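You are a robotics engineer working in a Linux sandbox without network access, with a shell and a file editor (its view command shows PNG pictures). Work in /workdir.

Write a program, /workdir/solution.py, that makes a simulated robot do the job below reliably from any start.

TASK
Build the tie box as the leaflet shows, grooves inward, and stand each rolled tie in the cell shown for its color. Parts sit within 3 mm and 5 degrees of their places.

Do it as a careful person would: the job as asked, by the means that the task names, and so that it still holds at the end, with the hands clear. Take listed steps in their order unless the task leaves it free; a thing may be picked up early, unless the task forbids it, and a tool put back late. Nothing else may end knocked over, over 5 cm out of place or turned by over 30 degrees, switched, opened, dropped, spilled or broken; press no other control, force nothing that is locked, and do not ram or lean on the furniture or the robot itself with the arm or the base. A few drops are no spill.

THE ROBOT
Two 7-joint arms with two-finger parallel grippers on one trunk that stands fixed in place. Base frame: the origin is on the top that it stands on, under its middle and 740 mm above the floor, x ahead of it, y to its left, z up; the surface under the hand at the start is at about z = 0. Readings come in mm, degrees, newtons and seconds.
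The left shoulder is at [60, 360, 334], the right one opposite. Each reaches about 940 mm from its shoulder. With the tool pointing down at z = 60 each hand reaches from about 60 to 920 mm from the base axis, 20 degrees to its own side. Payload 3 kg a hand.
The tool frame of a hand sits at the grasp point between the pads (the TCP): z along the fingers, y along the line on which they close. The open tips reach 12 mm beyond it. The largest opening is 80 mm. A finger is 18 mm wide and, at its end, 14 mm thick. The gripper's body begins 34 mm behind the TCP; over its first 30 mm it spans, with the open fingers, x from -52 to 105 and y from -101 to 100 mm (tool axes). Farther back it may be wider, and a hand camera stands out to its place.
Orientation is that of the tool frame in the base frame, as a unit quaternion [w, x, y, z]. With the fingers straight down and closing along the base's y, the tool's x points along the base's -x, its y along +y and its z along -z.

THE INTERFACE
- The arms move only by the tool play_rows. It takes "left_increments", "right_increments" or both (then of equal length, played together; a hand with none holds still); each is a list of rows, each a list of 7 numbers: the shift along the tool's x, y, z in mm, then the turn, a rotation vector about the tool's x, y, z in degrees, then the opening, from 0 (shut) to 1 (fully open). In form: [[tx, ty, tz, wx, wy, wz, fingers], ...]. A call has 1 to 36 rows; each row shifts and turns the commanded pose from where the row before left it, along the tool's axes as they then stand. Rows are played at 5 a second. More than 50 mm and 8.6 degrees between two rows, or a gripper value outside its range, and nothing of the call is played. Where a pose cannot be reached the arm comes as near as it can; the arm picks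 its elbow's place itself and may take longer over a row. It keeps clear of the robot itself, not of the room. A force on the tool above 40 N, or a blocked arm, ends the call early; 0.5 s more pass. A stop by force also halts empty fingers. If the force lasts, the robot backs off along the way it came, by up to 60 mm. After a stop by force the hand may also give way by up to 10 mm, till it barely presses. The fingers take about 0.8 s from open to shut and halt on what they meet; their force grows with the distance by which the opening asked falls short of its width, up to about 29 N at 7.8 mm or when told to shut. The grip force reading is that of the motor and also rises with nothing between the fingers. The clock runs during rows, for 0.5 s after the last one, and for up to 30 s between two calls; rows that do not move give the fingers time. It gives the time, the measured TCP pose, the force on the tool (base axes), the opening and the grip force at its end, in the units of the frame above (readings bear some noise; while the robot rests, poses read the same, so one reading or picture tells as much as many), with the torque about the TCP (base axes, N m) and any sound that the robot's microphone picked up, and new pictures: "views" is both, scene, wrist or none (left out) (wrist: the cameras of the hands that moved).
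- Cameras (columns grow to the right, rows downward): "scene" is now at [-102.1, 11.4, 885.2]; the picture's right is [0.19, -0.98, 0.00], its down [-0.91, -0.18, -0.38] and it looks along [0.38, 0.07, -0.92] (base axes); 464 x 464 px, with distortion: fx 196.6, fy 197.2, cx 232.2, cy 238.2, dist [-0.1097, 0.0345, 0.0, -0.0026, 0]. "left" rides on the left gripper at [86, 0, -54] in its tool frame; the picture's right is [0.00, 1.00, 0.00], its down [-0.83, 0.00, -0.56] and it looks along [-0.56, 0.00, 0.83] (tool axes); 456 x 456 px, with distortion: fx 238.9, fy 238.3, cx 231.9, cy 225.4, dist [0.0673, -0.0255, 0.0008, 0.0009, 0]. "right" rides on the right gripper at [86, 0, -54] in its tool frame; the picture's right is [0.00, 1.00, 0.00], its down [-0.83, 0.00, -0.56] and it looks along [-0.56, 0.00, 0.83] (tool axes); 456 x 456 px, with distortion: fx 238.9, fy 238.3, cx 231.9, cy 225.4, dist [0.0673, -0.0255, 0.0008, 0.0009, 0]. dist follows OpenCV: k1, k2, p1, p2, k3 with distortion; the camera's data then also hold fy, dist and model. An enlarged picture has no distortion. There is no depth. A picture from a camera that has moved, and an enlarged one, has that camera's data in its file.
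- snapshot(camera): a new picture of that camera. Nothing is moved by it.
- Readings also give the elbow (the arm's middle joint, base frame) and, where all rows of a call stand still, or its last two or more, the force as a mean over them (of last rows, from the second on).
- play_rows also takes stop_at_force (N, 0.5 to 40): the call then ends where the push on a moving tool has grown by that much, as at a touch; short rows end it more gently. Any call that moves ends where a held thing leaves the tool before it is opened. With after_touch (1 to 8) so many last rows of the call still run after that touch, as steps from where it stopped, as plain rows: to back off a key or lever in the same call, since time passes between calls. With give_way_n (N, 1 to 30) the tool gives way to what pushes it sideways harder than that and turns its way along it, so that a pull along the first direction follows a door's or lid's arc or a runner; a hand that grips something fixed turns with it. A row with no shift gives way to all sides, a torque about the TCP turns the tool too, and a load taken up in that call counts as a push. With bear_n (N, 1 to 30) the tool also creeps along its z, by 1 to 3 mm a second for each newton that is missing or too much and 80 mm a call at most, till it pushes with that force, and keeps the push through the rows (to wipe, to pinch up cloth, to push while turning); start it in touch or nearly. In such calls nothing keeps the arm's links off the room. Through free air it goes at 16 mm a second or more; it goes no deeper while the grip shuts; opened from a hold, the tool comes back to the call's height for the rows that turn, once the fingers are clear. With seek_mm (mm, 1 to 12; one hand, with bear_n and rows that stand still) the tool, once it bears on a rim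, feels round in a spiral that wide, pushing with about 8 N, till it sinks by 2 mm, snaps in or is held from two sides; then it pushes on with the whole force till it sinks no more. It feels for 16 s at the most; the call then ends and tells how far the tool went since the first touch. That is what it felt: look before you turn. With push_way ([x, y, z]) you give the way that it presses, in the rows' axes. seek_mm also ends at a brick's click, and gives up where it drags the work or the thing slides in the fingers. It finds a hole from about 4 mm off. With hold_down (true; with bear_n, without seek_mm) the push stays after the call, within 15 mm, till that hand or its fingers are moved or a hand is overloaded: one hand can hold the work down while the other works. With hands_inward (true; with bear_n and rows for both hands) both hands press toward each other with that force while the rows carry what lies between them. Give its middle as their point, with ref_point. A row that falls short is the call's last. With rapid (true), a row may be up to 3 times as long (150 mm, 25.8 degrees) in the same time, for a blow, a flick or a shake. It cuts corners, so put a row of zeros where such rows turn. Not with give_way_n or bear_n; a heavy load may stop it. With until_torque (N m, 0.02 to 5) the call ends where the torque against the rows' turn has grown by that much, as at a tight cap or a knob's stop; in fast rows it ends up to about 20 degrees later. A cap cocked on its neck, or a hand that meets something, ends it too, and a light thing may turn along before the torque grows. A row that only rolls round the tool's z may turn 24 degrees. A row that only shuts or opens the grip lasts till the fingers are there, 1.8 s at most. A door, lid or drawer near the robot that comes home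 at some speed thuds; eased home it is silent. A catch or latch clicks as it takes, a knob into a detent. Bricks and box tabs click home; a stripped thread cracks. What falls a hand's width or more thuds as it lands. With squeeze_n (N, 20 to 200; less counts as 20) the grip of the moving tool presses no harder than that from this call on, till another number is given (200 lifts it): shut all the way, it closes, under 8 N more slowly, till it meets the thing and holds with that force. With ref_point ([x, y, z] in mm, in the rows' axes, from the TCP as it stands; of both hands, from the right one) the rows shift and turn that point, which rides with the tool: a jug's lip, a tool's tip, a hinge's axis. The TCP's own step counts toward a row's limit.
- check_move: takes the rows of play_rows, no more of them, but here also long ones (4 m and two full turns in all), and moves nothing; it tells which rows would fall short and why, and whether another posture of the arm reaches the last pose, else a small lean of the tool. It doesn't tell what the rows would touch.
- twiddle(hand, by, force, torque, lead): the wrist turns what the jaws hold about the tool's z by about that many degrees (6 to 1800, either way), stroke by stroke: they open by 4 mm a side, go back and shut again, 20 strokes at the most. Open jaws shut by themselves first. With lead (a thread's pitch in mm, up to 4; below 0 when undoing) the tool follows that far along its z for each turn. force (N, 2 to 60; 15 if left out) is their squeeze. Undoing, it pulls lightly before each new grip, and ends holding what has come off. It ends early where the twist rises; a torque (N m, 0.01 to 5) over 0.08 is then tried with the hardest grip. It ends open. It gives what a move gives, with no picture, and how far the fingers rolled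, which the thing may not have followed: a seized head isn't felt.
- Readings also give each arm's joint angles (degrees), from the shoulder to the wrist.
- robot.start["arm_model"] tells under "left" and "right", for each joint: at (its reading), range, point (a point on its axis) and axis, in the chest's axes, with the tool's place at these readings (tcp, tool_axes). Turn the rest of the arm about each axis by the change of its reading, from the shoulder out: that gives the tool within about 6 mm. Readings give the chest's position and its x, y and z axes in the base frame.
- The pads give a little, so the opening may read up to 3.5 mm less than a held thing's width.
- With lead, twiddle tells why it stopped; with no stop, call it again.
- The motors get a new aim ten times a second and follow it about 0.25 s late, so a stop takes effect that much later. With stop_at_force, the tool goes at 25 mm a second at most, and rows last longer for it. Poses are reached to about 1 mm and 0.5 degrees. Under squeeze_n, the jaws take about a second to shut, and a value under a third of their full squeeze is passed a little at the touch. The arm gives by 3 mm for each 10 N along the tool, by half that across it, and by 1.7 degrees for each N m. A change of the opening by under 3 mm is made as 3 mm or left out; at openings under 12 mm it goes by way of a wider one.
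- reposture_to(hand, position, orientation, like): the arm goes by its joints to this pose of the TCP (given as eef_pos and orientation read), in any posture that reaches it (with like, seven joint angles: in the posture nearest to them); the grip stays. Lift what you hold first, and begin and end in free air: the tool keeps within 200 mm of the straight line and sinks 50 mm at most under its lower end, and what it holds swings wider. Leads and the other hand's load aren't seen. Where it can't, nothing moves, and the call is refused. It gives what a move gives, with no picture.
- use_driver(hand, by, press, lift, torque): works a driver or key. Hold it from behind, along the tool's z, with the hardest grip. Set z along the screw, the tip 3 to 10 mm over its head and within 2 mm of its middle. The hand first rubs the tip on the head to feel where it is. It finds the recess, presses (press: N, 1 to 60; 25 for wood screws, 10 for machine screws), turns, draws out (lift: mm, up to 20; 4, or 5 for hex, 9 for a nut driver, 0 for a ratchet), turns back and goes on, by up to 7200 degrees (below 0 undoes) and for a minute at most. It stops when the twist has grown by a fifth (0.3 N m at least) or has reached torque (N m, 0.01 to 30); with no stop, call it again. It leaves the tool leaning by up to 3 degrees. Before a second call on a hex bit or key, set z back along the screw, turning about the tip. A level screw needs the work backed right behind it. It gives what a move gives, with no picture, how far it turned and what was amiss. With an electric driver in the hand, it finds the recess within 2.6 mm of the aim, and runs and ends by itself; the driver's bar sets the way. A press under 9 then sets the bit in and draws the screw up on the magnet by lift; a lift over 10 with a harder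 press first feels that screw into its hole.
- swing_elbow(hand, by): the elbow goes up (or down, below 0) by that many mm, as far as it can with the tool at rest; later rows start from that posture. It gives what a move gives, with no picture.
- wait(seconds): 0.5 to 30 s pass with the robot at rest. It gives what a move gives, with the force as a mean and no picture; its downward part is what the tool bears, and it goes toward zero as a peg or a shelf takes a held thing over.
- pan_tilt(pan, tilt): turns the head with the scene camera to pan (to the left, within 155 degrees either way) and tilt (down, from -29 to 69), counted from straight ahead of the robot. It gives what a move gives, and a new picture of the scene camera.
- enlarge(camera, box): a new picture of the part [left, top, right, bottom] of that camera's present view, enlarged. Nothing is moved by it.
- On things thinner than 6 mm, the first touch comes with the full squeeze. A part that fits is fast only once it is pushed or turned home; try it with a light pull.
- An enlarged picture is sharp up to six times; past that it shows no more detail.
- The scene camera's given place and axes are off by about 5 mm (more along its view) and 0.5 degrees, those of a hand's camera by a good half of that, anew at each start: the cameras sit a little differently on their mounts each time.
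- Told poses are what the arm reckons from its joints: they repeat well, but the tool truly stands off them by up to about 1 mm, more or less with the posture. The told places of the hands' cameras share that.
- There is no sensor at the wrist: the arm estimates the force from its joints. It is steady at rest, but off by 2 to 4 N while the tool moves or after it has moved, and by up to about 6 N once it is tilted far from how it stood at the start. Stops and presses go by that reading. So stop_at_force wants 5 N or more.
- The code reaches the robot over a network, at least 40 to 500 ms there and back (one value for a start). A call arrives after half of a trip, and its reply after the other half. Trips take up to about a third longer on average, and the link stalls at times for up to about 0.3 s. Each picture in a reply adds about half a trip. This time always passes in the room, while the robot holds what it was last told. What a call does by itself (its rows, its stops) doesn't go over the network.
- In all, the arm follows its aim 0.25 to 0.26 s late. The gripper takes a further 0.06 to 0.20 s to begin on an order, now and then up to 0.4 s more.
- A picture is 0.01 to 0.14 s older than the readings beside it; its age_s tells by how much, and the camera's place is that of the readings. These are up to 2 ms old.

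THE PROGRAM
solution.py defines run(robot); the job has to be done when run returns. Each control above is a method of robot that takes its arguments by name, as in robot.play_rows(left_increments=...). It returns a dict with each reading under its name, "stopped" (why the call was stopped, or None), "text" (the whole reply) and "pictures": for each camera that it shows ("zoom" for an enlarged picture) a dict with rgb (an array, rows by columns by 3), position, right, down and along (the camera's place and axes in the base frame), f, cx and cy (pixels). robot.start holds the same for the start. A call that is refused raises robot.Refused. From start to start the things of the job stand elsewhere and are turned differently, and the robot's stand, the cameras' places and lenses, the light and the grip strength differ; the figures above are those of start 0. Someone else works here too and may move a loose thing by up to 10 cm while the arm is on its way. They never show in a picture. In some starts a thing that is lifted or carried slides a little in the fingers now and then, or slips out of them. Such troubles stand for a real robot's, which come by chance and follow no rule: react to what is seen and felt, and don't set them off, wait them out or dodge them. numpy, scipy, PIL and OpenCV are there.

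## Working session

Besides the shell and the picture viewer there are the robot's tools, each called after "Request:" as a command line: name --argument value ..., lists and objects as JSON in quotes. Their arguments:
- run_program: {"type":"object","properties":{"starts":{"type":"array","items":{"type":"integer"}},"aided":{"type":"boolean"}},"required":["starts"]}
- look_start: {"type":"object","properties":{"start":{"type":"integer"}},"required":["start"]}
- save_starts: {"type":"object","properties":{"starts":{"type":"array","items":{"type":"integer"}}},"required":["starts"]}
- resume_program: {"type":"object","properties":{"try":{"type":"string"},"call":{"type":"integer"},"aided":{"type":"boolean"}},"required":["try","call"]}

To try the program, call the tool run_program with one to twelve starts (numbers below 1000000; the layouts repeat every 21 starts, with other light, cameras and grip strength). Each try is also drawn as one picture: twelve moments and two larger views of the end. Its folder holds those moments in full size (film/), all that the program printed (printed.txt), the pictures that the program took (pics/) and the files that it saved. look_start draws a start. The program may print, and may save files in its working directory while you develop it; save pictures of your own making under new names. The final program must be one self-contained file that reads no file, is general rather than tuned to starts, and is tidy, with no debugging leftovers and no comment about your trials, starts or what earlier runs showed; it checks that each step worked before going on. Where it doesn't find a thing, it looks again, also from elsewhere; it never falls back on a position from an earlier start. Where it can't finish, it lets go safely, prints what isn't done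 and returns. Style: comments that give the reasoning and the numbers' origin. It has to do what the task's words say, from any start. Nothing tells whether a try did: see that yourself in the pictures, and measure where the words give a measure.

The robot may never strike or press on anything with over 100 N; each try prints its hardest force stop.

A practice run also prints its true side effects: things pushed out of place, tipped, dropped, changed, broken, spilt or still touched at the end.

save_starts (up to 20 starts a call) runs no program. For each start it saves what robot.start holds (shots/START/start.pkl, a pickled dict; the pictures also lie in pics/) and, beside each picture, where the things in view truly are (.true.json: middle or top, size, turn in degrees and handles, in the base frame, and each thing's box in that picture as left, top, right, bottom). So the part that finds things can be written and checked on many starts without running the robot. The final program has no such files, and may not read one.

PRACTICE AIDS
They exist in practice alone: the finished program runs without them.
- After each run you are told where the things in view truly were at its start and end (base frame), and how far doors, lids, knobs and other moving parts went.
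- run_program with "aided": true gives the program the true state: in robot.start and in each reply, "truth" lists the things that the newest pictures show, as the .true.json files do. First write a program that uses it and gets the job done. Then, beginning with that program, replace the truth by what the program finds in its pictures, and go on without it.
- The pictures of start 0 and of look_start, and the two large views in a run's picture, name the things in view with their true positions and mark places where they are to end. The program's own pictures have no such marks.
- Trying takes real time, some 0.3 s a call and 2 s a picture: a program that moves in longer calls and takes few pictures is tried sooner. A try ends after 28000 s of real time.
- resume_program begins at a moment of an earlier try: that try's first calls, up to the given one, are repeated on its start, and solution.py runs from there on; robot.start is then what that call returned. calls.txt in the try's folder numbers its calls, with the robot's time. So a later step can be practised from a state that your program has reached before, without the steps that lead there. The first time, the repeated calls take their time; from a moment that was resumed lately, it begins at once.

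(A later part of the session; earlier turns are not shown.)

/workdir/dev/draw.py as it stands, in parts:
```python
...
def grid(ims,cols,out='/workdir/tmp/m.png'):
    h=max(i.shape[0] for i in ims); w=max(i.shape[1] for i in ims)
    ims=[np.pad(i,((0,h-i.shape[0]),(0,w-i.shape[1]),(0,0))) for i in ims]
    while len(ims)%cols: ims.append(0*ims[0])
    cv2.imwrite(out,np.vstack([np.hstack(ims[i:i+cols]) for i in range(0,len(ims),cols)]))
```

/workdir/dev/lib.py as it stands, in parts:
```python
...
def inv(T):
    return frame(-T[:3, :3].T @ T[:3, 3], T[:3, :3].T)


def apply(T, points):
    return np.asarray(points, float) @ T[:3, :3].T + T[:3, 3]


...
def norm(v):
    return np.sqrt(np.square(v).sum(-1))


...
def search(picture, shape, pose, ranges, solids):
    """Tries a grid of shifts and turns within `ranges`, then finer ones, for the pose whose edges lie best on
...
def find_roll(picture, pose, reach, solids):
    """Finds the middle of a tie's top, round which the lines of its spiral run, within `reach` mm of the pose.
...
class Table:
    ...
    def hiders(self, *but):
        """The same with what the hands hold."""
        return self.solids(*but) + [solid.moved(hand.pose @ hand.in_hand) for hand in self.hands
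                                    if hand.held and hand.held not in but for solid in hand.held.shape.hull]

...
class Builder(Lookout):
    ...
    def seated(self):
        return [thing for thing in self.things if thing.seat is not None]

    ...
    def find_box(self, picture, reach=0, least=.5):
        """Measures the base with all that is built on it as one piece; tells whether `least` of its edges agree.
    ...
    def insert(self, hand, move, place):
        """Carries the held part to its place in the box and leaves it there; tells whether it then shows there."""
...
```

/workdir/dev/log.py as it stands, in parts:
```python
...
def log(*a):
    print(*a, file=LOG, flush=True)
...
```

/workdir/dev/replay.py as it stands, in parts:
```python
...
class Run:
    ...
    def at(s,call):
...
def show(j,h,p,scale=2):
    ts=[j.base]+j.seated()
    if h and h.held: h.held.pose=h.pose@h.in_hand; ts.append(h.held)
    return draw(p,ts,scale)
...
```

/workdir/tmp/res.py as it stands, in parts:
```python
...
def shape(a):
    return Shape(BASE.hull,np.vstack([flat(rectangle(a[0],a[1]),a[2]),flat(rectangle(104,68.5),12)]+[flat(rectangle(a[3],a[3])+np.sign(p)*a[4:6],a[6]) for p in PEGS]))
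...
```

```bash
cd /workdir && cat src/b_arm.py
```

```text
# ---------------------------------------------------------------------------------------------- the arms

# Link lengths as robot.start["arm_model"] gives them; the left arm is the mirror image of the right one.
UPPER_ARM = np.array([82.5, 0, 316])
FOREARM = np.array([-82.5, 0, 384])
WRIST_TO_TCP = np.array([-88., 0, 207])
FINGERS_DOWN = np.diag([-1., 1, -1])

# The links as spheres (x, y, z, radius), sized from side views of one arm taken by the other hand's camera.
# Each entry: the joint whose axes they turn with, the point they hang from, the spheres.
LINKS = [
    (0, 'shoulder', [(0, y, 0, 60) for y in (-65, 0, 65)] + [(0, y, -70, 56) for y in (-30, 30)]),
    (2, 'shoulder', [(0, 0, 75, 66), (0, 0, 140, 58), (0, 0, 200, 58), (35, 0, 260, 70)]),
    (3, 'elbow', [(0, -55, 0, 58), (0, 55, 0, 58), (-45, 0, 45, 68), (-82, 0, 105, 58), (-82, 0, 165, 56)]),
    (4, 'wrist', [(0, 45, -165, 44), (0, 72, -110, 40), (0, 78, -55, 42), (0, 68, 0, 50)]),
    (5, 'wrist', [(0, -5, 0, 52), (-45, 0, 15, 48), (-88, 0, -48, 44), (-88, 0, 0, 46), (-88, 0, 45, 46)]),
]
LINK_RADII = np.array([sphere[3] for _, _, spheres in LINKS for sphere in spheres], float)
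# The robot stops its arms short of each other; by these spheres it keeps 27 mm, and 48 mm beside the forearm.
BERTHS = np.array([15] * 15 + [36] * 3 + [15] * 5)
SHOULDER_SPHERES = slice(0, 5)
INNER_SPHERES = slice(0, 9)        # shoulder and upper arm, which the folded wrist and the hand can meet
OUTER_SPHERES = slice(14, None)    # from the middle of the forearm to the wrist
GRIPPER = np.array(
    [(0, 0, -135, 46), (0, -70, -125, 26), (0, 70, -125, 26)]                                   # flange, knob, cable
    + [(0, y, z, 22) for y in np.linspace(-80, 80, 7) for z in (-56, -88)]                      # body
    + [(-43, -9, -52, 10), (-43, 9, -52, 10), (-40, 0, -68, 17)]                                # box on its back
    + [(93, 0, -63, 18), (65, 0, -77, 9), (42, 0, -86, 9)], float)                              # camera and stalk


def hand_spheres(width):
    """The gripper with its fingers at that opening, in the tool frame."""
    finger = [(3, 7, 5, 7), (-3, 7, 5, 7), (0, 8, -3, 8), (0, 13.5, -14, 9), (0, 17, -26, 10)]
    return np.vstack([GRIPPER, [(x, side * (width / 2 + y), z, r) for x, y, z, r in finger for side in (-1, 1)]])


def hand_blocks(width):
    """What of the gripper can hide things from its own camera, in the tool frame."""
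    blocks = [block((-23, 23), (-103, 103), (-110, -33))]
    for side in (-1, 1):
        for half, y0, y1, z0, z1 in (9.5, 0, 15, -6, 12), (10.5, 4, 20, -14, -5), (11.5, 9, 26, -34, -14):
            blocks.append(block((-half, half), (side * (width / 2 + y0), side * (width / 2 + y1)), (z0, z1)))
    return blocks


class Arm:
    """Kinematics of one arm.  Postures are arrays of seven joint angles, or stacks of them."""

    def __init__(self, name, start):
        model = start['arm_model'][name]
        self.side = 1 if name == 'left' else -1
        self.mirror = np.array([1, -self.side, 1])
        self.shoulder = np.array(start['chest position']) + model['point'][0]
        self.limits = np.array(model['range'])
        self.refused = np.zeros((0, 7))    # postures that the robot would not take, or to which no way was found

    def chain(self, q):
        R, axes = np.eye(3), []
        for joint in range(7):
            R = R @ rot(1 if joint % 2 else 2, q[..., joint])
            axes.append(R)
        elbow = axes[2] @ UPPER_ARM
        return axes, {'shoulder': 0 * elbow, 'elbow': elbow, 'wrist': elbow + axes[3] @ FOREARM}

    def tool(self, q):
        axes, points = self.chain(q)
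        T = np.zeros(q.shape[:-1] + (4, 4))
        T[..., :3, :3] = axes[6] * self.mirror * self.mirror[:, None]
        T[..., :3, 3] = self.shoulder + (points['wrist'] + axes[5] @ WRIST_TO_TCP) * self.mirror
        T[..., 3, 3] = 1
        return T

    def link_centres(self, q):
        axes, points = self.chain(q)
        centres = [points[origin][..., None, :] + np.array(spheres, float)[:, :3] @ np.swapaxes(axes[joint], -1, -2)
                   for joint, origin, spheres in LINKS]
        return self.shoulder + np.concatenate(centres, -2) * self.mirror

    def slack(self, q):
        """How far each joint is from the nearer end of its range."""
        return np.minimum(q - self.limits[:, 0], self.limits[:, 1] - q)

    def postures(self, T, step=3):
        """All postures that put the tool at T, one set for every `step` degrees of the last joint.

        That joint fixes the wrist's place; the distance from the shoulder then gives the elbow's bend,
        and the direction of the shoulder as the wrist sees it gives the two other wrist joints.
        """
        q7 = np.arange(*self.limits[6], step)
        R6 = T[:3, :3] * self.mirror * self.mirror[:, None] @ rot(2, -q7)
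        wrist = (T[:3, 3] - self.shoulder) * self.mirror - R6 @ WRIST_TO_TCP
        a, b = norm(UPPER_ARM), norm(FOREARM)
        bent = np.arctan2(UPPER_ARM[0], UPPER_ARM[2]) - np.arctan2(FOREARM[0], FOREARM[2])
        found = []
        with np.errstate(invalid='ignore'):
            q4 = np.degrees(np.arccos((norm(wrist) ** 2 - a * a - b * b) / (2 * a * b)) + bent)
            v = UPPER_ARM @ rot(1, q4) + FOREARM
            u = np.einsum('nji,nj->ni', R6, wrist)
            sine = -u[:, 1] / v[:, 0]
            for cosine in np.sqrt(1 - sine ** 2), -np.sqrt(1 - sine ** 2):
                q5 = np.degrees(np.arctan2(sine, cosine))
                q6 = (np.degrees(np.arctan2(v[:, 0] * cosine, v[:, 2]) - np.arctan2(u[:, 0], u[:, 2])) + 90) % 360 - 90
                R3 = R6 @ rot(1, -q6) @ rot(2, -q5) @ rot(1, -q4)
                for s in (1, -1):
                    q1 = np.degrees(np.arctan2(s * R3[:, 1, 2], s * R3[:, 0, 2]))
                    q2 = s * np.degrees(np.arccos(R3[:, 2, 2]))
                    q3 = np.degrees(np.arctan2(s * R3[:, 2, 1], -s * R3[:, 2, 0]))
                    found.append(np.c_[q1, q2, q3, q4, q5, q6, q7])
            found = np.vstack(found)
            return found[self.slack(found).min(1) > 3]

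    def follow(self, q, poses):
        """The postures that least joint motion gives along a line of tool poses, much as the robot picks them."""
        path = []
        for T in poses:
            for _ in range(3):
                here = self.tool(q + np.vstack([np.zeros(7), 0.01 * np.eye(7)]))
                moves = inv(here[0]) @ np.concatenate([T[None], here[1:]])
                # 3 mm of shift count as much as one degree of turn.
                v = np.c_[moves[:, :3, 3] / 3, Rotation.from_matrix(moves[:, :3, :3]).as_rotvec(degrees=True)]
                J = v[1:].T / 0.01
                q = q + J.T @ np.linalg.solve(J @ J.T + 1e-4 * np.eye(6), v[0])
            path.append(q if norm(v[0]) < 1 else q * np.nan)

    def strain(self, q):
        """A cost that prefers the elbow up over the line from shoulder to wrist and all joints off their ends."""
        axes, points = self.chain(q)
        swing = np.degrees(np.abs(np.arcsin(axes[3][..., 2, 1])))
        flipped = np.maximum(np.abs(q[..., 2]) - 70, 0) + np.maximum(np.abs(q[..., 4]) - 70, 0)
        low = np.maximum(150 - points['elbow'][..., 2], 0)
        return 0.5 * swing + 0.5 * flipped + 0.2 * low + 3 * np.maximum(14 - self.slack(q), 0).sum(-1)

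    def foot(self):
        """The arm's fixed column and its mounting plate."""
        return [solid.moved(frame((*self.shoulder[:2], 0))) for solid in (
            block((-58, 58), (-58, 58), (0, 230), 58), block((-150, 68), (-70, 70), (0, 100), 66),
            block((-160, 76), (-92, 92), (0, 20), 70))]

    def preserve(self):
        """The room round the foot that the robot keeps the other arm out of: mainly a box, with 10 mm to spare."""
        return [solid.moved(frame((*self.shoulder[:2], 0))) for solid in (
            block((-68, 68), (-68, 68), (0, 230), 68), block((-165, 79), (-87, 87), (0, 149)),
            block((-100, 100), (-75, 75), (0, 149), 75))]

    def unlike(self, q, others):
        """Under 1 if the posture, or the tool pose that it gives, is much like one of the others."""
        if not len(others):
            return np.full(q.shape[:-1], 1e3)
        joints = np.abs(q[..., None, :6] - others[:, :6]).max(-1) / 8
        D = self.tool(q)[..., None, :3, :] - self.tool(others)[:, :3]
        tool = np.maximum(norm(D[..., 3]) / 20, np.abs(D[..., :3]).max((-1, -2)) / np.radians(25))
        return np.minimum(joints, tool).min(-1)


# The scene camera's mast: a drum, a platform on it, and a pole that leans back by 11 degrees.
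MAST = [block((-48, 48), (-48, 48), (0, 60), 48), block((-36, 36), (-36, 36), (0, 88), 20),
        block((-110, 74), (-23, 23), (86, 106)),
        block((-17, 17), (-17, 17), (0, 800), 12).moved(frame((-2, 0, 104), rot(1, -11)))]

# An arm that reached over the camera's head or round the mast's back would not find its way there.
BEHIND_THE_MAST = [block((-190, -50), (-60, 60), (820, 1500)), block((-1000, -110), (-5, 5), (0, 1500))]

ARM_GAP = 12     # least distance of the arm from anything; its spheres are good to about half of that
HAND_GAP = 1.5   # least distance of the fingers from what stands beside the thing that they take


class Space:
    """Tells how freely one arm can stand and move among the things, with what its hand holds."""

    def __init__(self, arm, things, body, other_arm, width, load=None):
        self.arm, self.things, self.body, self.other_arm = arm, things, body, other_arm
        self.hand, self.shunned = hand_spheres(width), arm.refused
        self.load = np.zeros((0, 4)) if load is None else load

    @staticmethod
    def gap(centres, radii, solids):
        """The least distance of the spheres from the solids; beyond 45 mm it does not matter."""
        gaps = np.full(centres.shape[:-2], 1e3)
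        low, high = (centres - radii[:, None]).reshape(-1, 3).min(0), (centres + radii[:, None]).reshape(-1, 3).max(0)
        middles, extents = np.array([solid.middle for solid in solids]), np.array([solid.extent for solid in solids])
        for solid in itertools.compress(solids, norm(np.maximum(np.abs(middles - middles.clip(low, high)) - extents, 0)) < 45):
            gaps = np.minimum(gaps, (solid.distance(centres) - radii).min(-1))
        return gaps

    @staticmethod
    def sphere_gap(centres, radii, others, other_radii):
        squares = ((centres ** 2).sum(-1)[..., None] + (others ** 2).sum(-1)[..., None, :]
                   - 2 * centres @ np.swapaxes(others, -1, -2))
        return (np.sqrt(np.abs(squares)) - radii[:, None] - other_radii).min((-1, -2))

    def tool_spheres(self, T, with_load):
        spheres = np.vstack([self.hand, self.load]) if with_load else self.hand
        return spheres[:, :3] @ np.swapaxes(T[..., :3, :3], -1, -2) + T[..., None, :3, 3], spheres[:, 3]

    def hand_gap(self, T, with_load=True):
        """Distance of the hand at the pose or poses T from the things on the table."""
        return self.gap(*self.tool_spheres(T, with_load), self.things)

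    def arm_gap(self, q):
        """Distance of the links from everything, and of the hand from the robot itself."""
        links = self.arm.link_centres(q)
        hand, hand_radii = self.tool_spheres(self.arm.tool(q), True)
        moving = slice(SHOULDER_SPHERES.stop, None)
        outer = np.concatenate([links[..., OUTER_SPHERES, :], hand], -2)
        outer_radii = np.r_[LINK_RADII[OUTER_SPHERES], hand_radii]
        whole, whole_radii = np.concatenate([links, hand], -2), np.r_[LINK_RADII + BERTHS, hand_radii + 10]
        return np.min([
            self.gap(links[..., moving, :], LINK_RADII[moving], self.things + self.body),
            self.gap(hand, hand_radii, self.body) + 6,    # the hand's shape is known better
            self.gap(outer, outer_radii, self.arm.foot()) - 10,    # the robot keeps the arm about that much farther from itself
            self.sphere_gap(outer, outer_radii, links[..., INNER_SPHERES, :], LINK_RADII[INNER_SPHERES]) - 14,
            self.sphere_gap(hand, hand_radii, links[..., 12:17, :], LINK_RADII[12:17]) + 10,
            self.sphere_gap(whole, whole_radii, self.other_arm[:, :3], self.other_arm[:, 3]),
            ARM_GAP + 100 * (self.arm.unlike(q, self.shunned) - 1)], axis=0)

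    def best_postures(self, T, count, near=None, limit=np.inf):
        """Up to `count` clearly different, clear postures for the tool pose T, with their costs under `limit`, best first."""
        q = self.arm.postures(T)
        cost = self.arm.strain(q)
        if near is not None and len(q):
            cost = cost + 0.1 * np.abs(q - near).max(1)
        order = np.argsort(cost)[:min(np.sum(cost < limit), 60)]
        q, cost = q[order], cost[order]
        if len(q):
            gap = self.arm_gap(q)
            cost = np.where(gap > ARM_GAP, cost + 1.5 * np.maximum(35 - gap, 0), np.inf)
        chosen = []
        for i in np.argsort(cost):
            if cost[i] < limit and len(chosen) < count and all(np.abs(q[i] - c).max() > 15 for _, c in chosen):
                chosen.append((cost[i], q[i]))
        return chosen

    def way_down(self, T, lift, limit=np.inf):
        """How to come to the tool pose T along a line from `lift` higher up: (cost, posture there, pose there).

        The line is as steep as the pads' plane allows, or else it runs along the fingers.
        The cost is infinite if neither is possible at less than `limit`.
        """
        best = np.inf, None, None
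        if T[2, 2] > -.2 or self.hand_gap(T, with_load=False) < HAND_GAP:
            return best
        steepest = (0, 0, 1) - T[2, 1] * T[:3, 1]
        for penalty, way in (0, steepest / max(steepest[2], .7)), (20, -T[:3, 2] / max(-T[2, 2], .7)):
            line = np.array([frame(way * lift * share) @ T for share in (1, .66, .33, 0)])
            gap = self.hand_gap(line, with_load=False).min()
            penalty += 3 * max(10 - gap, 0) + 60 * abs(T[2, 1])
            if gap < HAND_GAP or penalty > limit or self.gap(*self.tool_spheres(line, False), self.body).min() + 6 < ARM_GAP:
                continue
            for least, q in self.best_postures(line[0], 3, None, limit - penalty):
                path = np.vstack([q, self.arm.follow(q, line[1:])]) if least + penalty < limit else np.nan
                if np.isfinite(path).all() and self.arm.slack(path).min() > 3:
                    arm_gap = self.arm_gap(path).min()
                    cost = self.arm.strain(path).max() + 1.5 * max(35 - arm_gap, 0) + penalty
                    if arm_gap > ARM_GAP and cost < limit:
                        best, limit = (cost, q, line[0]), cost
            if best[1] is not None or T[2, 2] < -.999:
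                break
        return best

    def free_line(self, a, b, arm_gap, hand_gap):
        q = np.linspace(a, b, int(np.abs(b - a).max() / 1.5) + 2)
        return all(self.hand_gap(self.arm.tool(part)).min() > hand_gap and self.arm_gap(part).min() > arm_gap
                   for part in (q[::6], q))

    def arc(self, start, goal, height, inward):
        """Postures that lead the tool round the shoulder, with its lowest point at `height` or more.

        The arc is drawn in by the share `inward` at its middle.  Points of it that the arm cannot reach are left out.
        """
        tools = self.arm.tool(np.array([start, goal]))
        centres, radii = self.tool_spheres(tools, True)
        lows = (centres[..., 2] - radii).min(1)
        a, b = (tools[:, :2, 3] - self.arm.shoulder[:2]) @ (1, 1j)
        path = [start]
        for share in np.linspace(0, 1, int(max(np.abs(goal - start).max() / 35, abs(b - a) / 140)) + 2):
            even = start + share * (goal - start)
            T = self.arm.tool(even)
            centres, radii = self.tool_spheres(T, True)
            at = a * (b / a) ** share * (1 - inward * np.sin(np.pi * share))
            T[:2, 3] = self.arm.shoulder[:2] + (at.real, at.imag)
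            T[2, 3] += max(height, np.interp(share, (0, 1), lows)) - (centres[:, 2] - radii).min()
            q = self.arm.postures(T, 1.5)
            q = q[np.argsort(norm(q - even) + norm(q - path[-1]))[:30]]
            if len(q) and norm(q[0] - even) < 90 and (0 < share < 1 or norm(T[:3, 3] - tools[:, :3, 3]).min() > 10):
                path.append(q[np.argmin(np.arange(len(q)) + 3 * np.maximum(30 - self.arm_gap(q), 0))])
        return path[1:] + [goal]

    def route(self, start, goal):
        """Postures from start to goal between which all joints can turn evenly without touching anything, or None.

        A part is carried just high enough to clear the ties, so that it does not fall far if it slips.
        """
        ends = np.array([start, goal])
        self.shunned = self.shunned[self.arm.unlike(self.shunned, ends) > 1.3]
        room = np.array([self.arm_gap(ends).min(), self.hand_gap(self.arm.tool(ends)).min()]) - 4
        for margins in (25, 25), (ARM_GAP, 10):
            def free(a, b):
                return self.free_line(a, b, *np.minimum(room, margins))

            if not len(self.load) and free(start, goal):
                return [goal]
            for height, inward in itertools.product((85, 115, 160, 230, 320), (0, .15, -.15, .3, -.4)):
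                path = self.arc(start, goal, height, inward)
                if all(map(free, [start] + path, path)):
                    return path
            path = self.detour(start, goal, free)
            if path:
                return path
        return None

    def route_back(self, trail, goal):
        """A route that first leaves a narrow place the way the arm came, as far as that is still free."""
        back = [b for _, b in itertools.takewhile(lambda ends: self.free_line(*ends, 5, 5), zip(trail[::-1], trail[-2::-1]))]
        onward = back and self.route(back[-1], goal)
        return onward and back + onward

    def detour(self, start, goal, free):
        """Grows a tree of postures from either end till they meet; stepping aside means mostly going up and over.

        The first branches lead the tool straight away, since chance hardly finds the way out of a narrow place.
        """
        random = np.random.default_rng(0)
        trees = [[[start]], [[goal]]]
        for tree, way in itertools.product(trees, np.vstack([(0, 0, 1), ring(circle(1, 8), (0, .7))])):
            branch = tree[0]
            for q in self.arm.follow(branch[0], [frame(way * mm) @ self.arm.tool(branch[0]) for mm in (40, 80, 130, 190)]):
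                if not (self.arm.slack(q).min() > 3 and free(branch[-1], q)):
                    break
                branch = branch + [q]
                tree.append(branch)
        for attempt in range(1500):
            tree, other = trees[attempt % 2], trees[1 - attempt % 2]
            spread = 10 + attempt / 15
            aim = start + random.random() * (goal - start) + spread * random.normal((0, -.5, 0, -1, 0, 1.2, 0), 1)
            aim = np.clip(aim, self.arm.limits[:, 0] + 8, self.arm.limits[:, 1] - 8)
            branch = min(tree, key=lambda path: norm(path[-1] - aim))
            aim = branch[-1] + (aim - branch[-1]) * min(1, random.choice((8, 20, 45)) / np.abs(aim - branch[-1]).max())
            if not free(branch[-1], aim):
                continue
            tree.append(branch + [aim])
            meeting = min(other, key=lambda path: norm(path[-1] - aim))
            if free(aim, meeting[-1]):
                path = (tree[-1] + meeting[::-1])[::-1 if attempt % 2 else 1]
                short = [0]
                while short[-1] < len(path) - 1:
                    short.append(next(j for j in range(len(path) - 1, short[-1], -1)
                                      if j == short[-1] + 1 or free(path[short[-1]], path[j])))
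                return [path[j] for j in short[1:]]
        return None
```

```bash
cd /workdir && sed -n '200,222p' runs/033_start49/log.txt | cut -c1-200; sed -n 143,162p runs/033_start49/calls.txt; grep -h "passed its limit" runs/0[23]*/log.txt | grep "^#" | cut -c1-150 | tail -40
```

```text
    self.check_stop()
    ~~~~~~~~~~~~~~~^^
  File "solution.py", line 637, in check_stop
    raise Trouble(f'the {self.name} arm was stopped: {self.stopped}')
<run_path>.Trouble: the left arm was stopped: stopped (left hand): the force on the tool passed its limit at 40 N (the readings are from after the stop); the commanded pose is now the measured one

SNAP 155 free_hands
#158 t294 rep l [357. 730. 719.] [-66. -23.  15.  94.  -8.  79. -27.] OFF 2.8 
#159 t297 rep l [-88. 765. 426.] [-106.  -20.   -3.  125.   -1.   80.    1.] OFF 3.7 
#161 t302 rep r [360. 170. 234.] [ 60.  23.  -4. 101.  20.  70.  46.]  
#163 pic right [48, 0, 387, 339]
  box 1.00 1808 [-0.33 -0.18 -0.25 -0.01 -0.01 -0.01] z -0.25 tilt 0.01
SNAP 163 advance
===== slide [108.5 -73.    0. ] [  0.92 -41.99   0.  ]
#164 t306 rows r 2 [359.8 169.6 233.7] F [-0.2  3.9  1.4] T [-0.27  0.    0.2 ] w 19.9 right joints allow a turn about the tool's z of: [80.0, -300.0] 
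#165 t308 rep r [248.  49.  88.] [ 64.  12.   1. 147.  -1.  21.  55.]  
#167 pic right [0, 0, 456, 456]
  box 0.98 736 [-0.01 -0.39 -0.19  0.03  0.    0.17] z -0.19 tilt 0.03
#168 t312 rows r 1 [247.9  49.3  88.2] F [-1.1  1.5 -1. ] T [ 0.04 -0.03  0.11] w 19.9 right joints allow a turn about the tool's z of: [110.0, -310.0] 
#169 t315 rows r 3 [248.3  48.4  33.1] F [ 0.1  0.8 -1.6] T [0.05 0.05 0.07] w 19.9 right joints allow a turn about the tool's z of: [110.0, -310.0] 
#170 t317 rows r 2 [248.3  48.6  33.2] F [ 0.   2.2 -1.9] T [0.03 0.08 0.06] w 7.8 right joints allow a turn about the tool's z of: [110.0, -310.0] 
gripped 7.8 [-0.23 -0.59 -0.2   0.11  0.01  0.1 ] [ 0.   2.2 -1.9]
#171 t319 rows r 3 [248.5   8.9  33.4] F [-1.1  5.7  1.2] T [-0.14 -0.03  0.16] w 7.8 right joints allow a turn about the tool's z of: [110.0, -310.0] 
143 265.8 s reposture_to
144 268.4 s reposture_to
145 270.9 s reposture_to
146 272.3 s reposture_to
147 274.0 s wait
148 275.7 s wait
149 277.5 s reposture_to
150 279.2 s wait
151 281.0 s wait
152 282.8 s reposture_to
153 284.5 s wait
154 286.3 s wait
155 288.2 s reposture_to
156 289.8 s wait
157 291.6 s wait
158 294.3 s reposture_to
159 296.6 s reposture_to
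160 298.4 s wait
161 301.5 s reposture_to
162 303.2 s wait
#576 t876 rows l 9 [362.1 328.1  86.9] F [ 0.2  1.2 -1.5] w 51.4 left joints allow a turn about the tool's z of: [230.0, -100.0] stopped in row 9 (lef
#88 t110 rows l 2 [387.7 104.   32.7] F [-0.3  0.1  1. ] T [-0.11 -0.21  0.1 ] w 7.7 left joints allow a turn about the tool's z of: [310.0, -110.0] s
#381 t627 rep l [556. 435. 334.] [ 30.   9.  -6. 108.  16.  61. -69.] OFF 34.4 stopped (left hand): the force on the tool passed its limit at 96 N (th
#598 t1066 rows r 4 [ 405.2 -140.6   12.7] F [ 0.2 -0.4  1.8] T [-0.08  0.2  -0.05] w 60.4 right joints allow a turn about the tool's z of: [290.0, -1
#146 t272 rep l [375. 718. 730.] [-28. -24.  36.  58. -13.  81. -58.] OFF 40.9 stopped (left hand): the force on the tool passed its limit at 77 N (th
#149 t278 rep l [370. 722. 726.] [-28. -24.  35.  60. -13.  80. -57.] OFF 40.9 stopped (left hand): the force on the tool passed its limit at 40 N (th
#152 t283 rep l [366. 724. 724.] [-28. -25.  34.  61. -13.  79. -56.] OFF 41.0 stopped (left hand): the force on the tool passed its limit at 51 N (th
#155 t288 rep l [363. 726. 722.] [-29. -25.  33.  63. -14.  78. -55.] OFF 40.4 stopped (left hand): the force on the tool passed its limit at 40 N (th
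```

```bash
cd /workdir && python - <<'E'
import cv2,numpy as np,glob
fs=sorted(glob.glob('runs/033_start49/pics/000_*.png'))+['runs/033_start49/film/04_233s.png']
ims=[cv2.resize(cv2.imread(f),(500,500)) for f in fs]
cv2.imwrite('tmp/m.png',np.hstack(ims))
E
grep -h "^table" runs/033*/log.txt
```

```text
table -76.0 728.0 -480.0 896.0
table -76.0 732.0 -488.0 896.0
table -84.0 716.0 -496.0 876.0
table -76.0 732.0 -488.0 896.0
table -140.0 676.0 -424.0 896.0
table -140.0 684.0 -436.0 896.0
table -80.0 732.0 -664.0 716.0
table -76.0 732.0 -692.0 692.0
table -140.0 680.0 -480.0 896.0
table -140.0 680.0 -484.0 896.0
table -140.0 672.0 -436.0 896.0
table -140.0 672.0 -432.0 896.0
table -68.0 736.0 -580.0 792.0
table -76.0 732.0 -588.0 796.0
table -80.0 724.0 -484.0 896.0
table -76.0 732.0 -488.0 896.0
```

View /workdir/tmp/m.png

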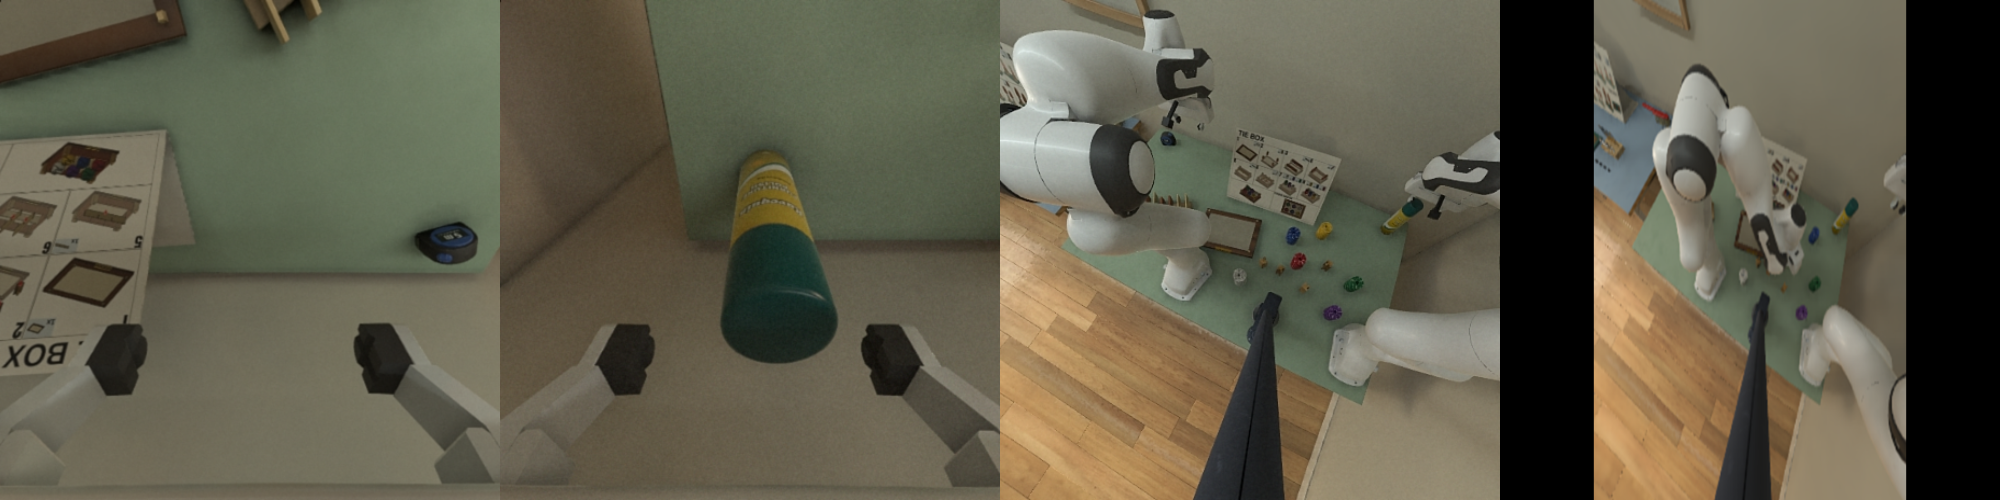

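```bash
cd /workdir && python - <<'E'
import glob,re,numpy as np
rows=[]
for f in sorted(glob.glob('runs/0[23]*/log.txt')):
    prev={}
    for l in open(f):
        m=re.match(r'#(\d+) t\d+ rep (\w) \[(.*?)\] \[(.*?)\](.*)',l)
        if m:
            p=np.array(m[3].split(),float); q=np.array(m[4].split(),float)
            if q[3]<75 or p[2]>760: rows.append((f[5:16],m[1],m[2],p,q,m[5][:40]))
print(len(rows))
for r in sorted(rows,key=lambda r:r[4][3])[:45]: print(*r)
E
```

```text
125
029_start35 1044 r [-186. -286.  854.] [ 27. -55.  24.  42.   9. 138.  11.]   
020_start36 119 l [ 580. -240.  126.] [ 49.  63.   0.  49.  -0.  68. -11.]   
029_start29 221 l [ 580. -240.  104.] [  48.   65.    1.   49.   -1.   66. -130.]   
020_start21 443 l [ 608. -253.  261.] [ 51.  53. -12.  52.  27.  66.  62.]  OFF 2.9 
021_start0/ 132 l [ 548. -106.  560.] [40. 26. -8. 52. 29. 99. 89.]   
033_start59 573 l [ 185. -378.  125.] [61. 63. 19. 55. 21. 77. 65.]  OFF 2.3 
022_start22 463 r [277. 368. 108.] [62. 62.  9. 56. 23. 71. 67.]   
033_start49 145 l [409. 204. 984.] [-28. -23.  37.  56. -13.  82. -59.]   
033_start59 581 l [ 186. -378.  188.] [60. 58. 20. 56. 21. 81. 67.]   
022_start22 462 r [277. 368. 173.] [62. 56.  8. 57. 23. 76. 69.]   
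022_start22 471 r [277. 368. 159.] [62. 57.  9. 57. 22. 75. 69.]   
029_start29 519 r [378. 353. 104.] [63. 61.  5. 57. -5. 62. 88.]   
029_start29 527 r [378. 353. 125.] [63. 59.  5. 58. -5. 64. 88.]   
033_start49 146 l [375. 718. 730.] [-28. -24.  36.  58. -13.  81. -58.]  OFF 40.9 stopped (left hand): the force
024_start29 234 l [ 572. -226.  160.] [ 48.  55.   1.  59.  -1.  66. -11.]   
024_start29 235 l [ 572. -226.  104.] [ 48.  60.   1.  59.  -1.  62. -11.]   
020_start36 514 r [488. 324. 444.] [41. 37. 22. 60.  6. 59. 61.]   
021_start0/ 131 l [ 606. -200.  255.] [ 44.  48.  -4.  60.  24.  70. 108.]   
033_start49 149 l [370. 722. 726.] [-28. -24.  35.  60. -13.  80. -57.]  OFF 40.9 stopped (left hand): the force
033_start49 152 l [366. 724. 724.] [-28. -25.  34.  61. -13.  79. -56.]  OFF 41.0 stopped (left hand): the force
020_start32 350 r [358. 254. 234.] [63. 46.  0. 62.  1. 94.  4.]   
020_start32 501 r [358. 254. 234.] [63. 46.  2. 62.  0. 93.  4.]   
020_start34 41 r [321. 362. 282.] [67. 44. -3. 62. 24. 74. 88.]   
021_start0/ 128 l [ 474. -329.  146.] [ 56.  56.   0.  62.  23.  55. 104.]   
022_start34 45 r [321. 362. 282.] [67. 44. -2. 62. 24. 74. 88.]   
022_start35 807 l [ 156. -149.  706.] [ 14.   4.  72.  62. -12. 107.  21.]   
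026_start32 158 r [359. 255. 234.] [62. 46.  2. 62.  0. 93.  4.]   
020_start27 280 r [289. 375. 201.] [64. 51.  3. 63. 32. 70. 28.]   
020_start27 412 r [289. 375. 201.] [63. 51.  4. 63. 31. 70. 29.]   
020_start27 545 r [289. 375. 201.] [64. 51.  3. 63. 32. 71. 28.]   
020_start33 308 r [326. 373. 116.] [64. 58. -0. 63. 35. 61. 76.]   
026_start32 155 r [359. 254. 234.] [62. 45.  2. 63.  0. 93.  4.]   
029_start29 230 l [631. -80. 447.] [ 34.  29.   6.  63.  -4.  82. -98.]   
033_start49 155 l [363. 726. 722.] [-29. -25.  33.  63. -14.  78. -55.]  OFF 40.4 stopped (left hand): the force
020_start21 545 r [381. 386. 107.] [  59.   60.   16.   64.  -38.   47. -116.]   
021_start3/ 185 l [ 417. -320.  100.] [63. 57. -2. 64.  2. 59.  2.]   
022_start29 144 l [ 559. -213.  235.] [50. 46. -7. 64. 21. 72. 79.]   
029_start29 332 l [ 533. -193.  365.] [  39.   36.   17.   64.  -10.   82. -156.]   
020_start21 553 r [452. 341. 233.] [ 58.  48.   8.  65. -21.  57. -70.]   
026_start35 47 r [347. 422. 260.] [  62.   48.    7.   65.   25.   47. -193.]  OFF 3.0 
022_start29 145 l [ 665. -187.  270.] [ 51.  46. -15.  66.  22.  53.  79.]   
022_start35 46 r [347. 422. 260.] [  62.   48.    7.   66.   24.   47. -193.]  OFF 3.1 
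029_start35 46 r [347. 422. 260.] [  62.   48.    7.   66.   24.   46. -192.]  OFF 3.3 
029_start35 1061 r [ -83. -368. 1207.] [100. -41.  16.  66.  52.  16.  30.]   
020_start36 506 r [230. 400. 108.] [ 41.  71.  52.  67. -23.  54. 104.]  OFF 3.7 
```

```bash
cd /workdir && for s in 61 56; do echo "== $s"; grep -B7 -A0 -E "^TROUBLE" runs/033_start$s/log.txt | cut -c1-170; done; for s in 49 58 59 61 51 46 44 56; do echo "== $s: $(grep -c BLOCKED runs/033_start$s/log.txt) blocked pecks, $(grep -c SEEK runs/033_start$s/log.txt) seeks, $(grep -c adjust runs/033_start$s/log.txt) adjusts, $(grep -c SLID runs/033_start$s/log.txt) slid, $(grep -c REFUSED runs/033_start$s/log.txt) refused"; done; grep -A12 "adjust" runs/033_start49/log.txt | grep -E "adjust|seat purple|gripped" | cut -c1-150
```

```text
== 61
SNAP 590 advance
===== blue tie right 89 lean 40 [ 0.    0.   69.86] [  0.  -35.5] [ 69.  36.   4. 102.  48.  56.  55.] [ 119.   31.  -43.  131.   40.   -8. -179.]
#591 t860 rows r 2 [294.4 284.4 174.6] F [-1.7  0.6 -2.5] T [ 0.2   0.   -0.08] w 65.5 right joints allow a turn about the tool's z of: [20.0, -350.0] 
#592 reposture_to REFUSED it found no way there; nothing moved [ 69.35  35.65   3.83 101.85  47.76  55.74  55.  ]
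#593 t861 rep r [250. 281. 151.] [ 71.  33.  -1. 100.  26.  49.  87.]  
#594 t863 rep r [204. 279. 134.] [ 69.  34.   2. 101.  36.  52.  72.]  
#595 reposture_to REFUSED it found no way there; nothing moved [ 69.35  35.65   3.83 101.85  47.76  55.74  55.  ]
TROUBLE Traceback (most recent call last):
== 56
#638 t862 rep r [445. -74. 337.] [ 34. -12.  -2. 132.  16.  60.  37.]  
#639 t864 rep r [ 423. -392.  454.] [ -5. -36.  -0. 135.  -0.  80.   0.]  
#641 t875 rep l [411. 681. 409.] [-58. -10.  21. 118. -15.  82.   8.]  
#642 t877 rep l [534. 134. 398.] [-11.   0.  47. 110. -29.  84.  16.] OFF 3.7 
#643 reposture_to REFUSED it found no way there; nothing moved [ 20.57  26.54  77.2  122.78 -21.95  88.49  13.14]
#644 t879 rep l [320. -42. 277.] [  7.  12.  59. 116. -25.  86.  14.] OFF 2.9 
#645 reposture_to REFUSED it found no way there; nothing moved [ 20.57  26.54  77.2  122.78 -21.95  88.49  13.14]
TROUBLE Traceback (most recent call last):
--
  seat green tie 1.04 True [ 0.5 -0.5 -0.   0.   0.  -0. ]
  seat purple tie 0.98 True [-0.5  1.  -0.   0.  -0.  -0. ]
  seat white tie 0.98 True [ 0.5 -0.5 -0.   0.  -0.  -0. ]
  seat red tie 1.12 True [ 0.  -0.5 -0.  -0.   0.  -0. ]
SNAP 650 advance
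===== blue tie left 71 lean 30 [ 0.  0. 69.] [  0.  -35.5] [ 46.  43.  60. 115. -35.  79.  22.] [ 45.  -7.   6. 149.  12.  66.  13.]
#651 t889 rows l 2 [304.8  44.9 233.9] F [-1.5 -0.4  0.1] T [-0.03 -0.44  0.  ] w 66.2 left joints allow a turn about the tool's z of: [200.0, -160.0] 
TROUBLE Traceback (most recent call last):
== 49: 0 blocked pecks, 0 seeks, 3 adjusts, 0 slid, 1 refused
== 58: 0 blocked pecks, 0 seeks, 4 adjusts, 0 slid, 0 refused
== 59: 0 blocked pecks, 0 seeks, 0 adjusts, 0 slid, 3 refused
== 61: 0 blocked pecks, 1 seeks, 0 adjusts, 0 slid, 2 refused
== 51: 0 blocked pecks, 0 seeks, 6 adjusts, 0 slid, 0 refused
== 46: 0 blocked pecks, 0 seeks, 0 adjusts, 0 slid, 1 refused
== 44: 0 blocked pecks, 1 seeks, 3 adjusts, 2 slid, 3 refused
== 56: 0 blocked pecks, 0 seeks, 0 adjusts, 0 slid, 4 refused
===== adjust purple tie right [2. 0. 0. 0. 0. 0.]
  seat purple tie 0.99 True [ 0.  -0.5  0.   0.   0.   0. ]
===== adjust purple tie right [2. 0. 0. 0. 0. 0.]
  seat purple tie 0.99 True [ 0.  -0.5  0.   0.   0.   0. ]
===== adjust purple tie right [ 2. -0.  0.  0.  0. -0.]
  seat purple tie 0.94 True [-0.5 -1.   0.   0.   0.  -0. ]
```

```bash
cd /workdir && for s in 58 51 44; do echo "== $s"; grep -A14 "adjust" runs/033_start$s/log.txt | awk '/adjust/{n=$3" "$4; print} /gripped/{print} /seat/{ if (index($0,n) && c++<30) print}' | cut -c1-120; done; cat > tmp/fin.py <<'E'
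import sys,glob,re,numpy as np
for f in sorted(glob.glob(f'/workdir/runs/{sys.argv[1]}*/log.txt')):
    L=[l for l in open(f) if l.startswith('  seat')][-17:]
    v=np.array([re.search(r'\[(.*)\]',l)[1].split() for l in L],float); d=np.linalg.norm(v[:,:3],axis=1); a=np.linalg.norm(v[:,3:],axis=1)
    print(f.split('/')[-2],'max mm %.1f (%s) max deg %.1f (%s)'%(d.max(),' '.join(L[d.argmax()].split()[1:3]),a.max(),' '.join(L[a.argmax()].split()[1:3])))
E
python tmp/fin.py 033
```

```text
== 58
===== adjust blue tie right [-1.5 -1.5 -0.   0.  -0.  -0. ]
  seat blue tie 1.09 True [-1.  0. -0.  0. -0. -0.]
===== adjust purple tie right [-2.  0.  0. -0. -0.  0.]
  seat purple tie 1.01 True [-0.  0.  0. -0. -0.  0.]
===== adjust blue tie right [-1.5 -1.5 -0.   0.  -0.  -0. ]
  seat blue tie 1.09 True [-1.5 -1.   0.   0.  -0.  -0. ]
===== adjust blue tie right [-1.5 -1.5  0.   0.  -0.  -0. ]
  seat blue tie 1.09 True [-1.   0.5  0.   0.  -0.  -0. ]
== 51
===== adjust purple tie left [ 2.  -1.5 -0.   0.   0.   0. ]
  seat purple tie 0.99 True [ 2. -1. -0. -0.  0.  0.]
gripped 52.0 [-0.07 -0.26 -0.   -0.03  0.25  0.06] [-0.9  0.9  1.5]
===== adjust white tie right [-2.5  0.   0.  -0.   0.   0. ]
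  seat white tie 0.96 True [-0.5  0.5  0.   0.   0.   0. ]
===== adjust red tie right [ 2.  1.  0. -0.  0.  0.]
  seat red tie 1.05 True [ 0.   0.5  0.  -0.   0.   0. ]
===== adjust yellow tie right [ 1.5 -1.5 -0.  -0.   0.  -0. ]
  seat yellow tie 1.19 True [-0.5 -1.  -0.  -0.   0.   0. ]
===== adjust red tie right [ 2.  1.  0. -0.  0.  0.]
  seat red tie 1.03 True [ 0.   0.5  0.  -0.   0.   0. ]
===== adjust red tie right [ 2.  1.  0. -0.  0.  0.]
  seat red tie 1.05 True [ 0.   0.5  0.  -0.  -0.   0. ]
== 44
===== adjust purple tie right [ 2.   0.5 -0.   0.   0.  -0. ]
  seat purple tie 1.02 True [-0.5  0.5 -0.   0.   0.  -0. ]
===== adjust purple tie right [ 2.   0.5 -0.   0.   0.  -0. ]
  seat purple tie 0.99 True [ 0.5  0.5 -0.   0.   0.  -0. ]
===== adjust purple tie right [ 2.   0.5 -0.   0.   0.  -0. ]
  seat purple tie 0.98 True [ 0.5  0.5 -0.  -0.   0.  -0. ]
033_start44 max mm 2.1 (purple tie) max deg 0.7 (corner post)
033_start46 max mm 1.6 (green tie) max deg 1.1 (corner post)
033_start49 max mm 2.0 (purple tie) max deg 0.7 (corner post)
033_start51 max mm 2.2 (red tie) max deg 3.1 (corner post)
033_start56 max mm 1.8 (purple tie) max deg 0.3 (corner post)
033_start58 max mm 2.1 (blue tie) max deg 0.4 (corner post)
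033_start59 max mm 1.5 (red tie) max deg 0.8 (corner post)
033_start61 max mm 1.8 (red tie) max deg 2.2 (corner post)
```

```bash
cd /workdir && cat > tmp/f5.py <<'E'
import sys,os; sys.path.insert(0,'dev')
from replay import *
import builtins; builtins.log=lambda *a:0
X=[];Y=[];G=[]
for name in sorted(os.path.basename(d) for d in glob.glob('runs/033_start*')):
    r=Run(name); cs=[c for c in sorted(r.st) if sum(t[3] is not None for t in r.st[c]['things'])>=13 and r.st[c]['hand'] and not any(h[3] for h in r.st[c]['hands'])]
    for c in cs:
        j,h,p=r.at(c)
        if not j.find_box(p,0,.6): continue
        for t in j.seated():
            if t.shape.round:
                pose,s=find_roll(p,j.base.pose@t.place,8,j.hiders(t))
                if s>.5:
                    top=apply(inv(j.base.pose),apply(pose,(0,0,75))); e=apply(inv(j.base.pose),p.eye)-top
                    X.append(e[:2]/e[2]); Y.append(top[:2]-t.place[:2,3]); G.append(name+t.name)
X,Y,G=map(np.array,(X,Y,G)); X0,Y0=X.copy(),Y.copy()
for g in set(G): X[G==g]-=X[G==g].mean(0); Y[G==g]-=Y[G==g].mean(0)
k=(X*Y).sum()/(X*X).sum(); print(len(X),'within-tie slope',k,'rms',Y.std(),(Y-k*X).std())
k0=(X0*Y0).sum()/(X0*X0).sum(); print('overall',k0,Y0.std(),(Y0-k0*X0).std(), np.percentile(norm(Y0-k*X0),[50,90,100]))
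E
python tmp/f5.py
```

```text
303 within-tie slope -0.0861804487591514 rms 0.5652426527370896 0.5645013228695064
overall -0.10846953550092799 0.8481011378226775 0.847156942547878 [0.98 2.01 2.77]
```

```bash
cd /workdir && cat > tmp/f6.py <<'E'
import sys,os; sys.path.insert(0,'dev')
from replay import *
import builtins; builtins.log=lambda *a:0
np.set_printoptions(precision=2,suppress=True,linewidth=200)
r=Run(sys.argv[1]); cs=[c for c in sorted(r.st) if sum(t[3] is not None for t in r.st[c]['things'])>=17 and r.st[c]['hand'] and not any(h[3] for h in r.st[c]['hands'])]
ims=[]
for c in cs:
    j,h,p=r.at(c); ok=j.find_box(p,0,.6); out=[]
    for t in j.seated():
        if t.shape.round:
            pose,s=find_roll(p,j.base.pose@t.place,8,j.hiders(t)); top=apply(inv(j.base.pose),apply(pose,(0,0,75))); e=apply(inv(j.base.pose),p.eye)-top
            out.append('%s %s/%s'%(t.name[:3],(top[:2]-t.place[:2,3]).round(1),(e[:2]/e[2]).round(1)) if s>.5 else '-')
    print(c,h.name[0],'z %.1f'%j.base.pose[2,3],*out)
    ims.append(show(j,h,p,2))
grid([ims[1],ims[-2]],2)
E
python tmp/f6.py 033_start51
```

```text
636 l z 0.3 gre [0.4 0.4]/[ 0.6 -0.2] pur [ 0.4 -2.5]/[ 0.2 -0.2] whi [1.8 1.8]/[-0.2 -0.2] red [ 0.4 -0.4]/[0.6 0.2] blu [0.7 1.3]/[0.2 0.2] yel [ 0.  -2.1]/[-0.2  0.2]
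639 l z 0.3 gre [0.7 0.7]/[ 0.3 -0.2] pur [ 0.4 -2.5]/[ 0.  -0.1] whi [1.8 1.8]/[-0.3 -0.2] red [-0.7 -2.1]/[0.3 0.2] blu [0.7 1.3]/[0.  0.2] yel [ 0.  -2.1]/[-0.3  0.2]
645 l z 0.3 - pur [ 0.7 -2.1]/[ 0.5 -0.5] whi [ 0.7 -0. ]/[-0.1 -0.6] red [ 0.4 -0.4]/[1.1 0.1] blu [ 0.4 -0.2]/[0.5 0.1] -
653 l z 0.3 - pur [-1.1 -1.1]/[ 0.5 -0.5] whi [1.1 0.4]/[-0.1 -0.6] red [ 0.4 -0.4]/[1.1 0.1] blu [ 0.2 -0.7]/[0.5 0.1] -
663 r z 0.8 - - whi [0.7 0. ]/[0.5 0.5] - - -
667 r z -0.2 gre [0.7 0.7]/[ 0.5 -0.1] - - red [ 0.4 -0.4]/[0.5 0.5] blu [ 0.9 -0.5]/[-0.1  0.5] -
672 r z -0.1 - pur [-0.7 -1.4]/[ 1.1 -1.2] - - - yel [-1.1 -0.4]/[ 0.5 -0.5]
675 r z 0.1 gre [0.7 0.7]/[ 0.3 -0.2] pur [-1.1 -1.1]/[ 0.  -0.2] whi [ 0.7 -0. ]/[-0.3 -0.2] red [-0.7 -2.1]/[0.3 0.2] blu [ 0.2 -0.7]/[-0.   0.2] yel [-1.1 -1.1]/[-0.3  0.2]
680 r z 0.1 gre [0.7 0.7]/[ 0.5 -0.1] - - red [ 0.4 -0.4]/[0.5 0.5] blu [ 0.9 -0.5]/[-0.1  0.5] -
684 r z -0.3 gre [0.7 0.7]/[ 0.3 -0.2] pur [-1.8  0.4]/[ 0.  -0.2] whi [0.4 0.4]/[-0.3 -0.2] red [-0.7 -2.1]/[0.3 0.2] blu [ 0.2 -0.7]/[-0.   0.2] yel [-1.1 -1.1]/[-0.3  0.2]
689 r z -0.0 gre [0.7 0.7]/[ 0.5 -0.1] - - red [ 0.4 -0.4]/[0.5 0.5] blu [ 0.9 -0.5]/[-0.1  0.5] -
693 r z -0.2 gre [0.7 0.7]/[ 0.3 -0.2] pur [-1.1 -1.1]/[ 0.  -0.2] whi [0.4 0.4]/[-0.3 -0.2] red [-0.7 -2.1]/[0.3 0.2] blu [ 0.2 -0.7]/[-0.   0.2] yel [-1.1 -1.1]/[-0.3  0.2]
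```

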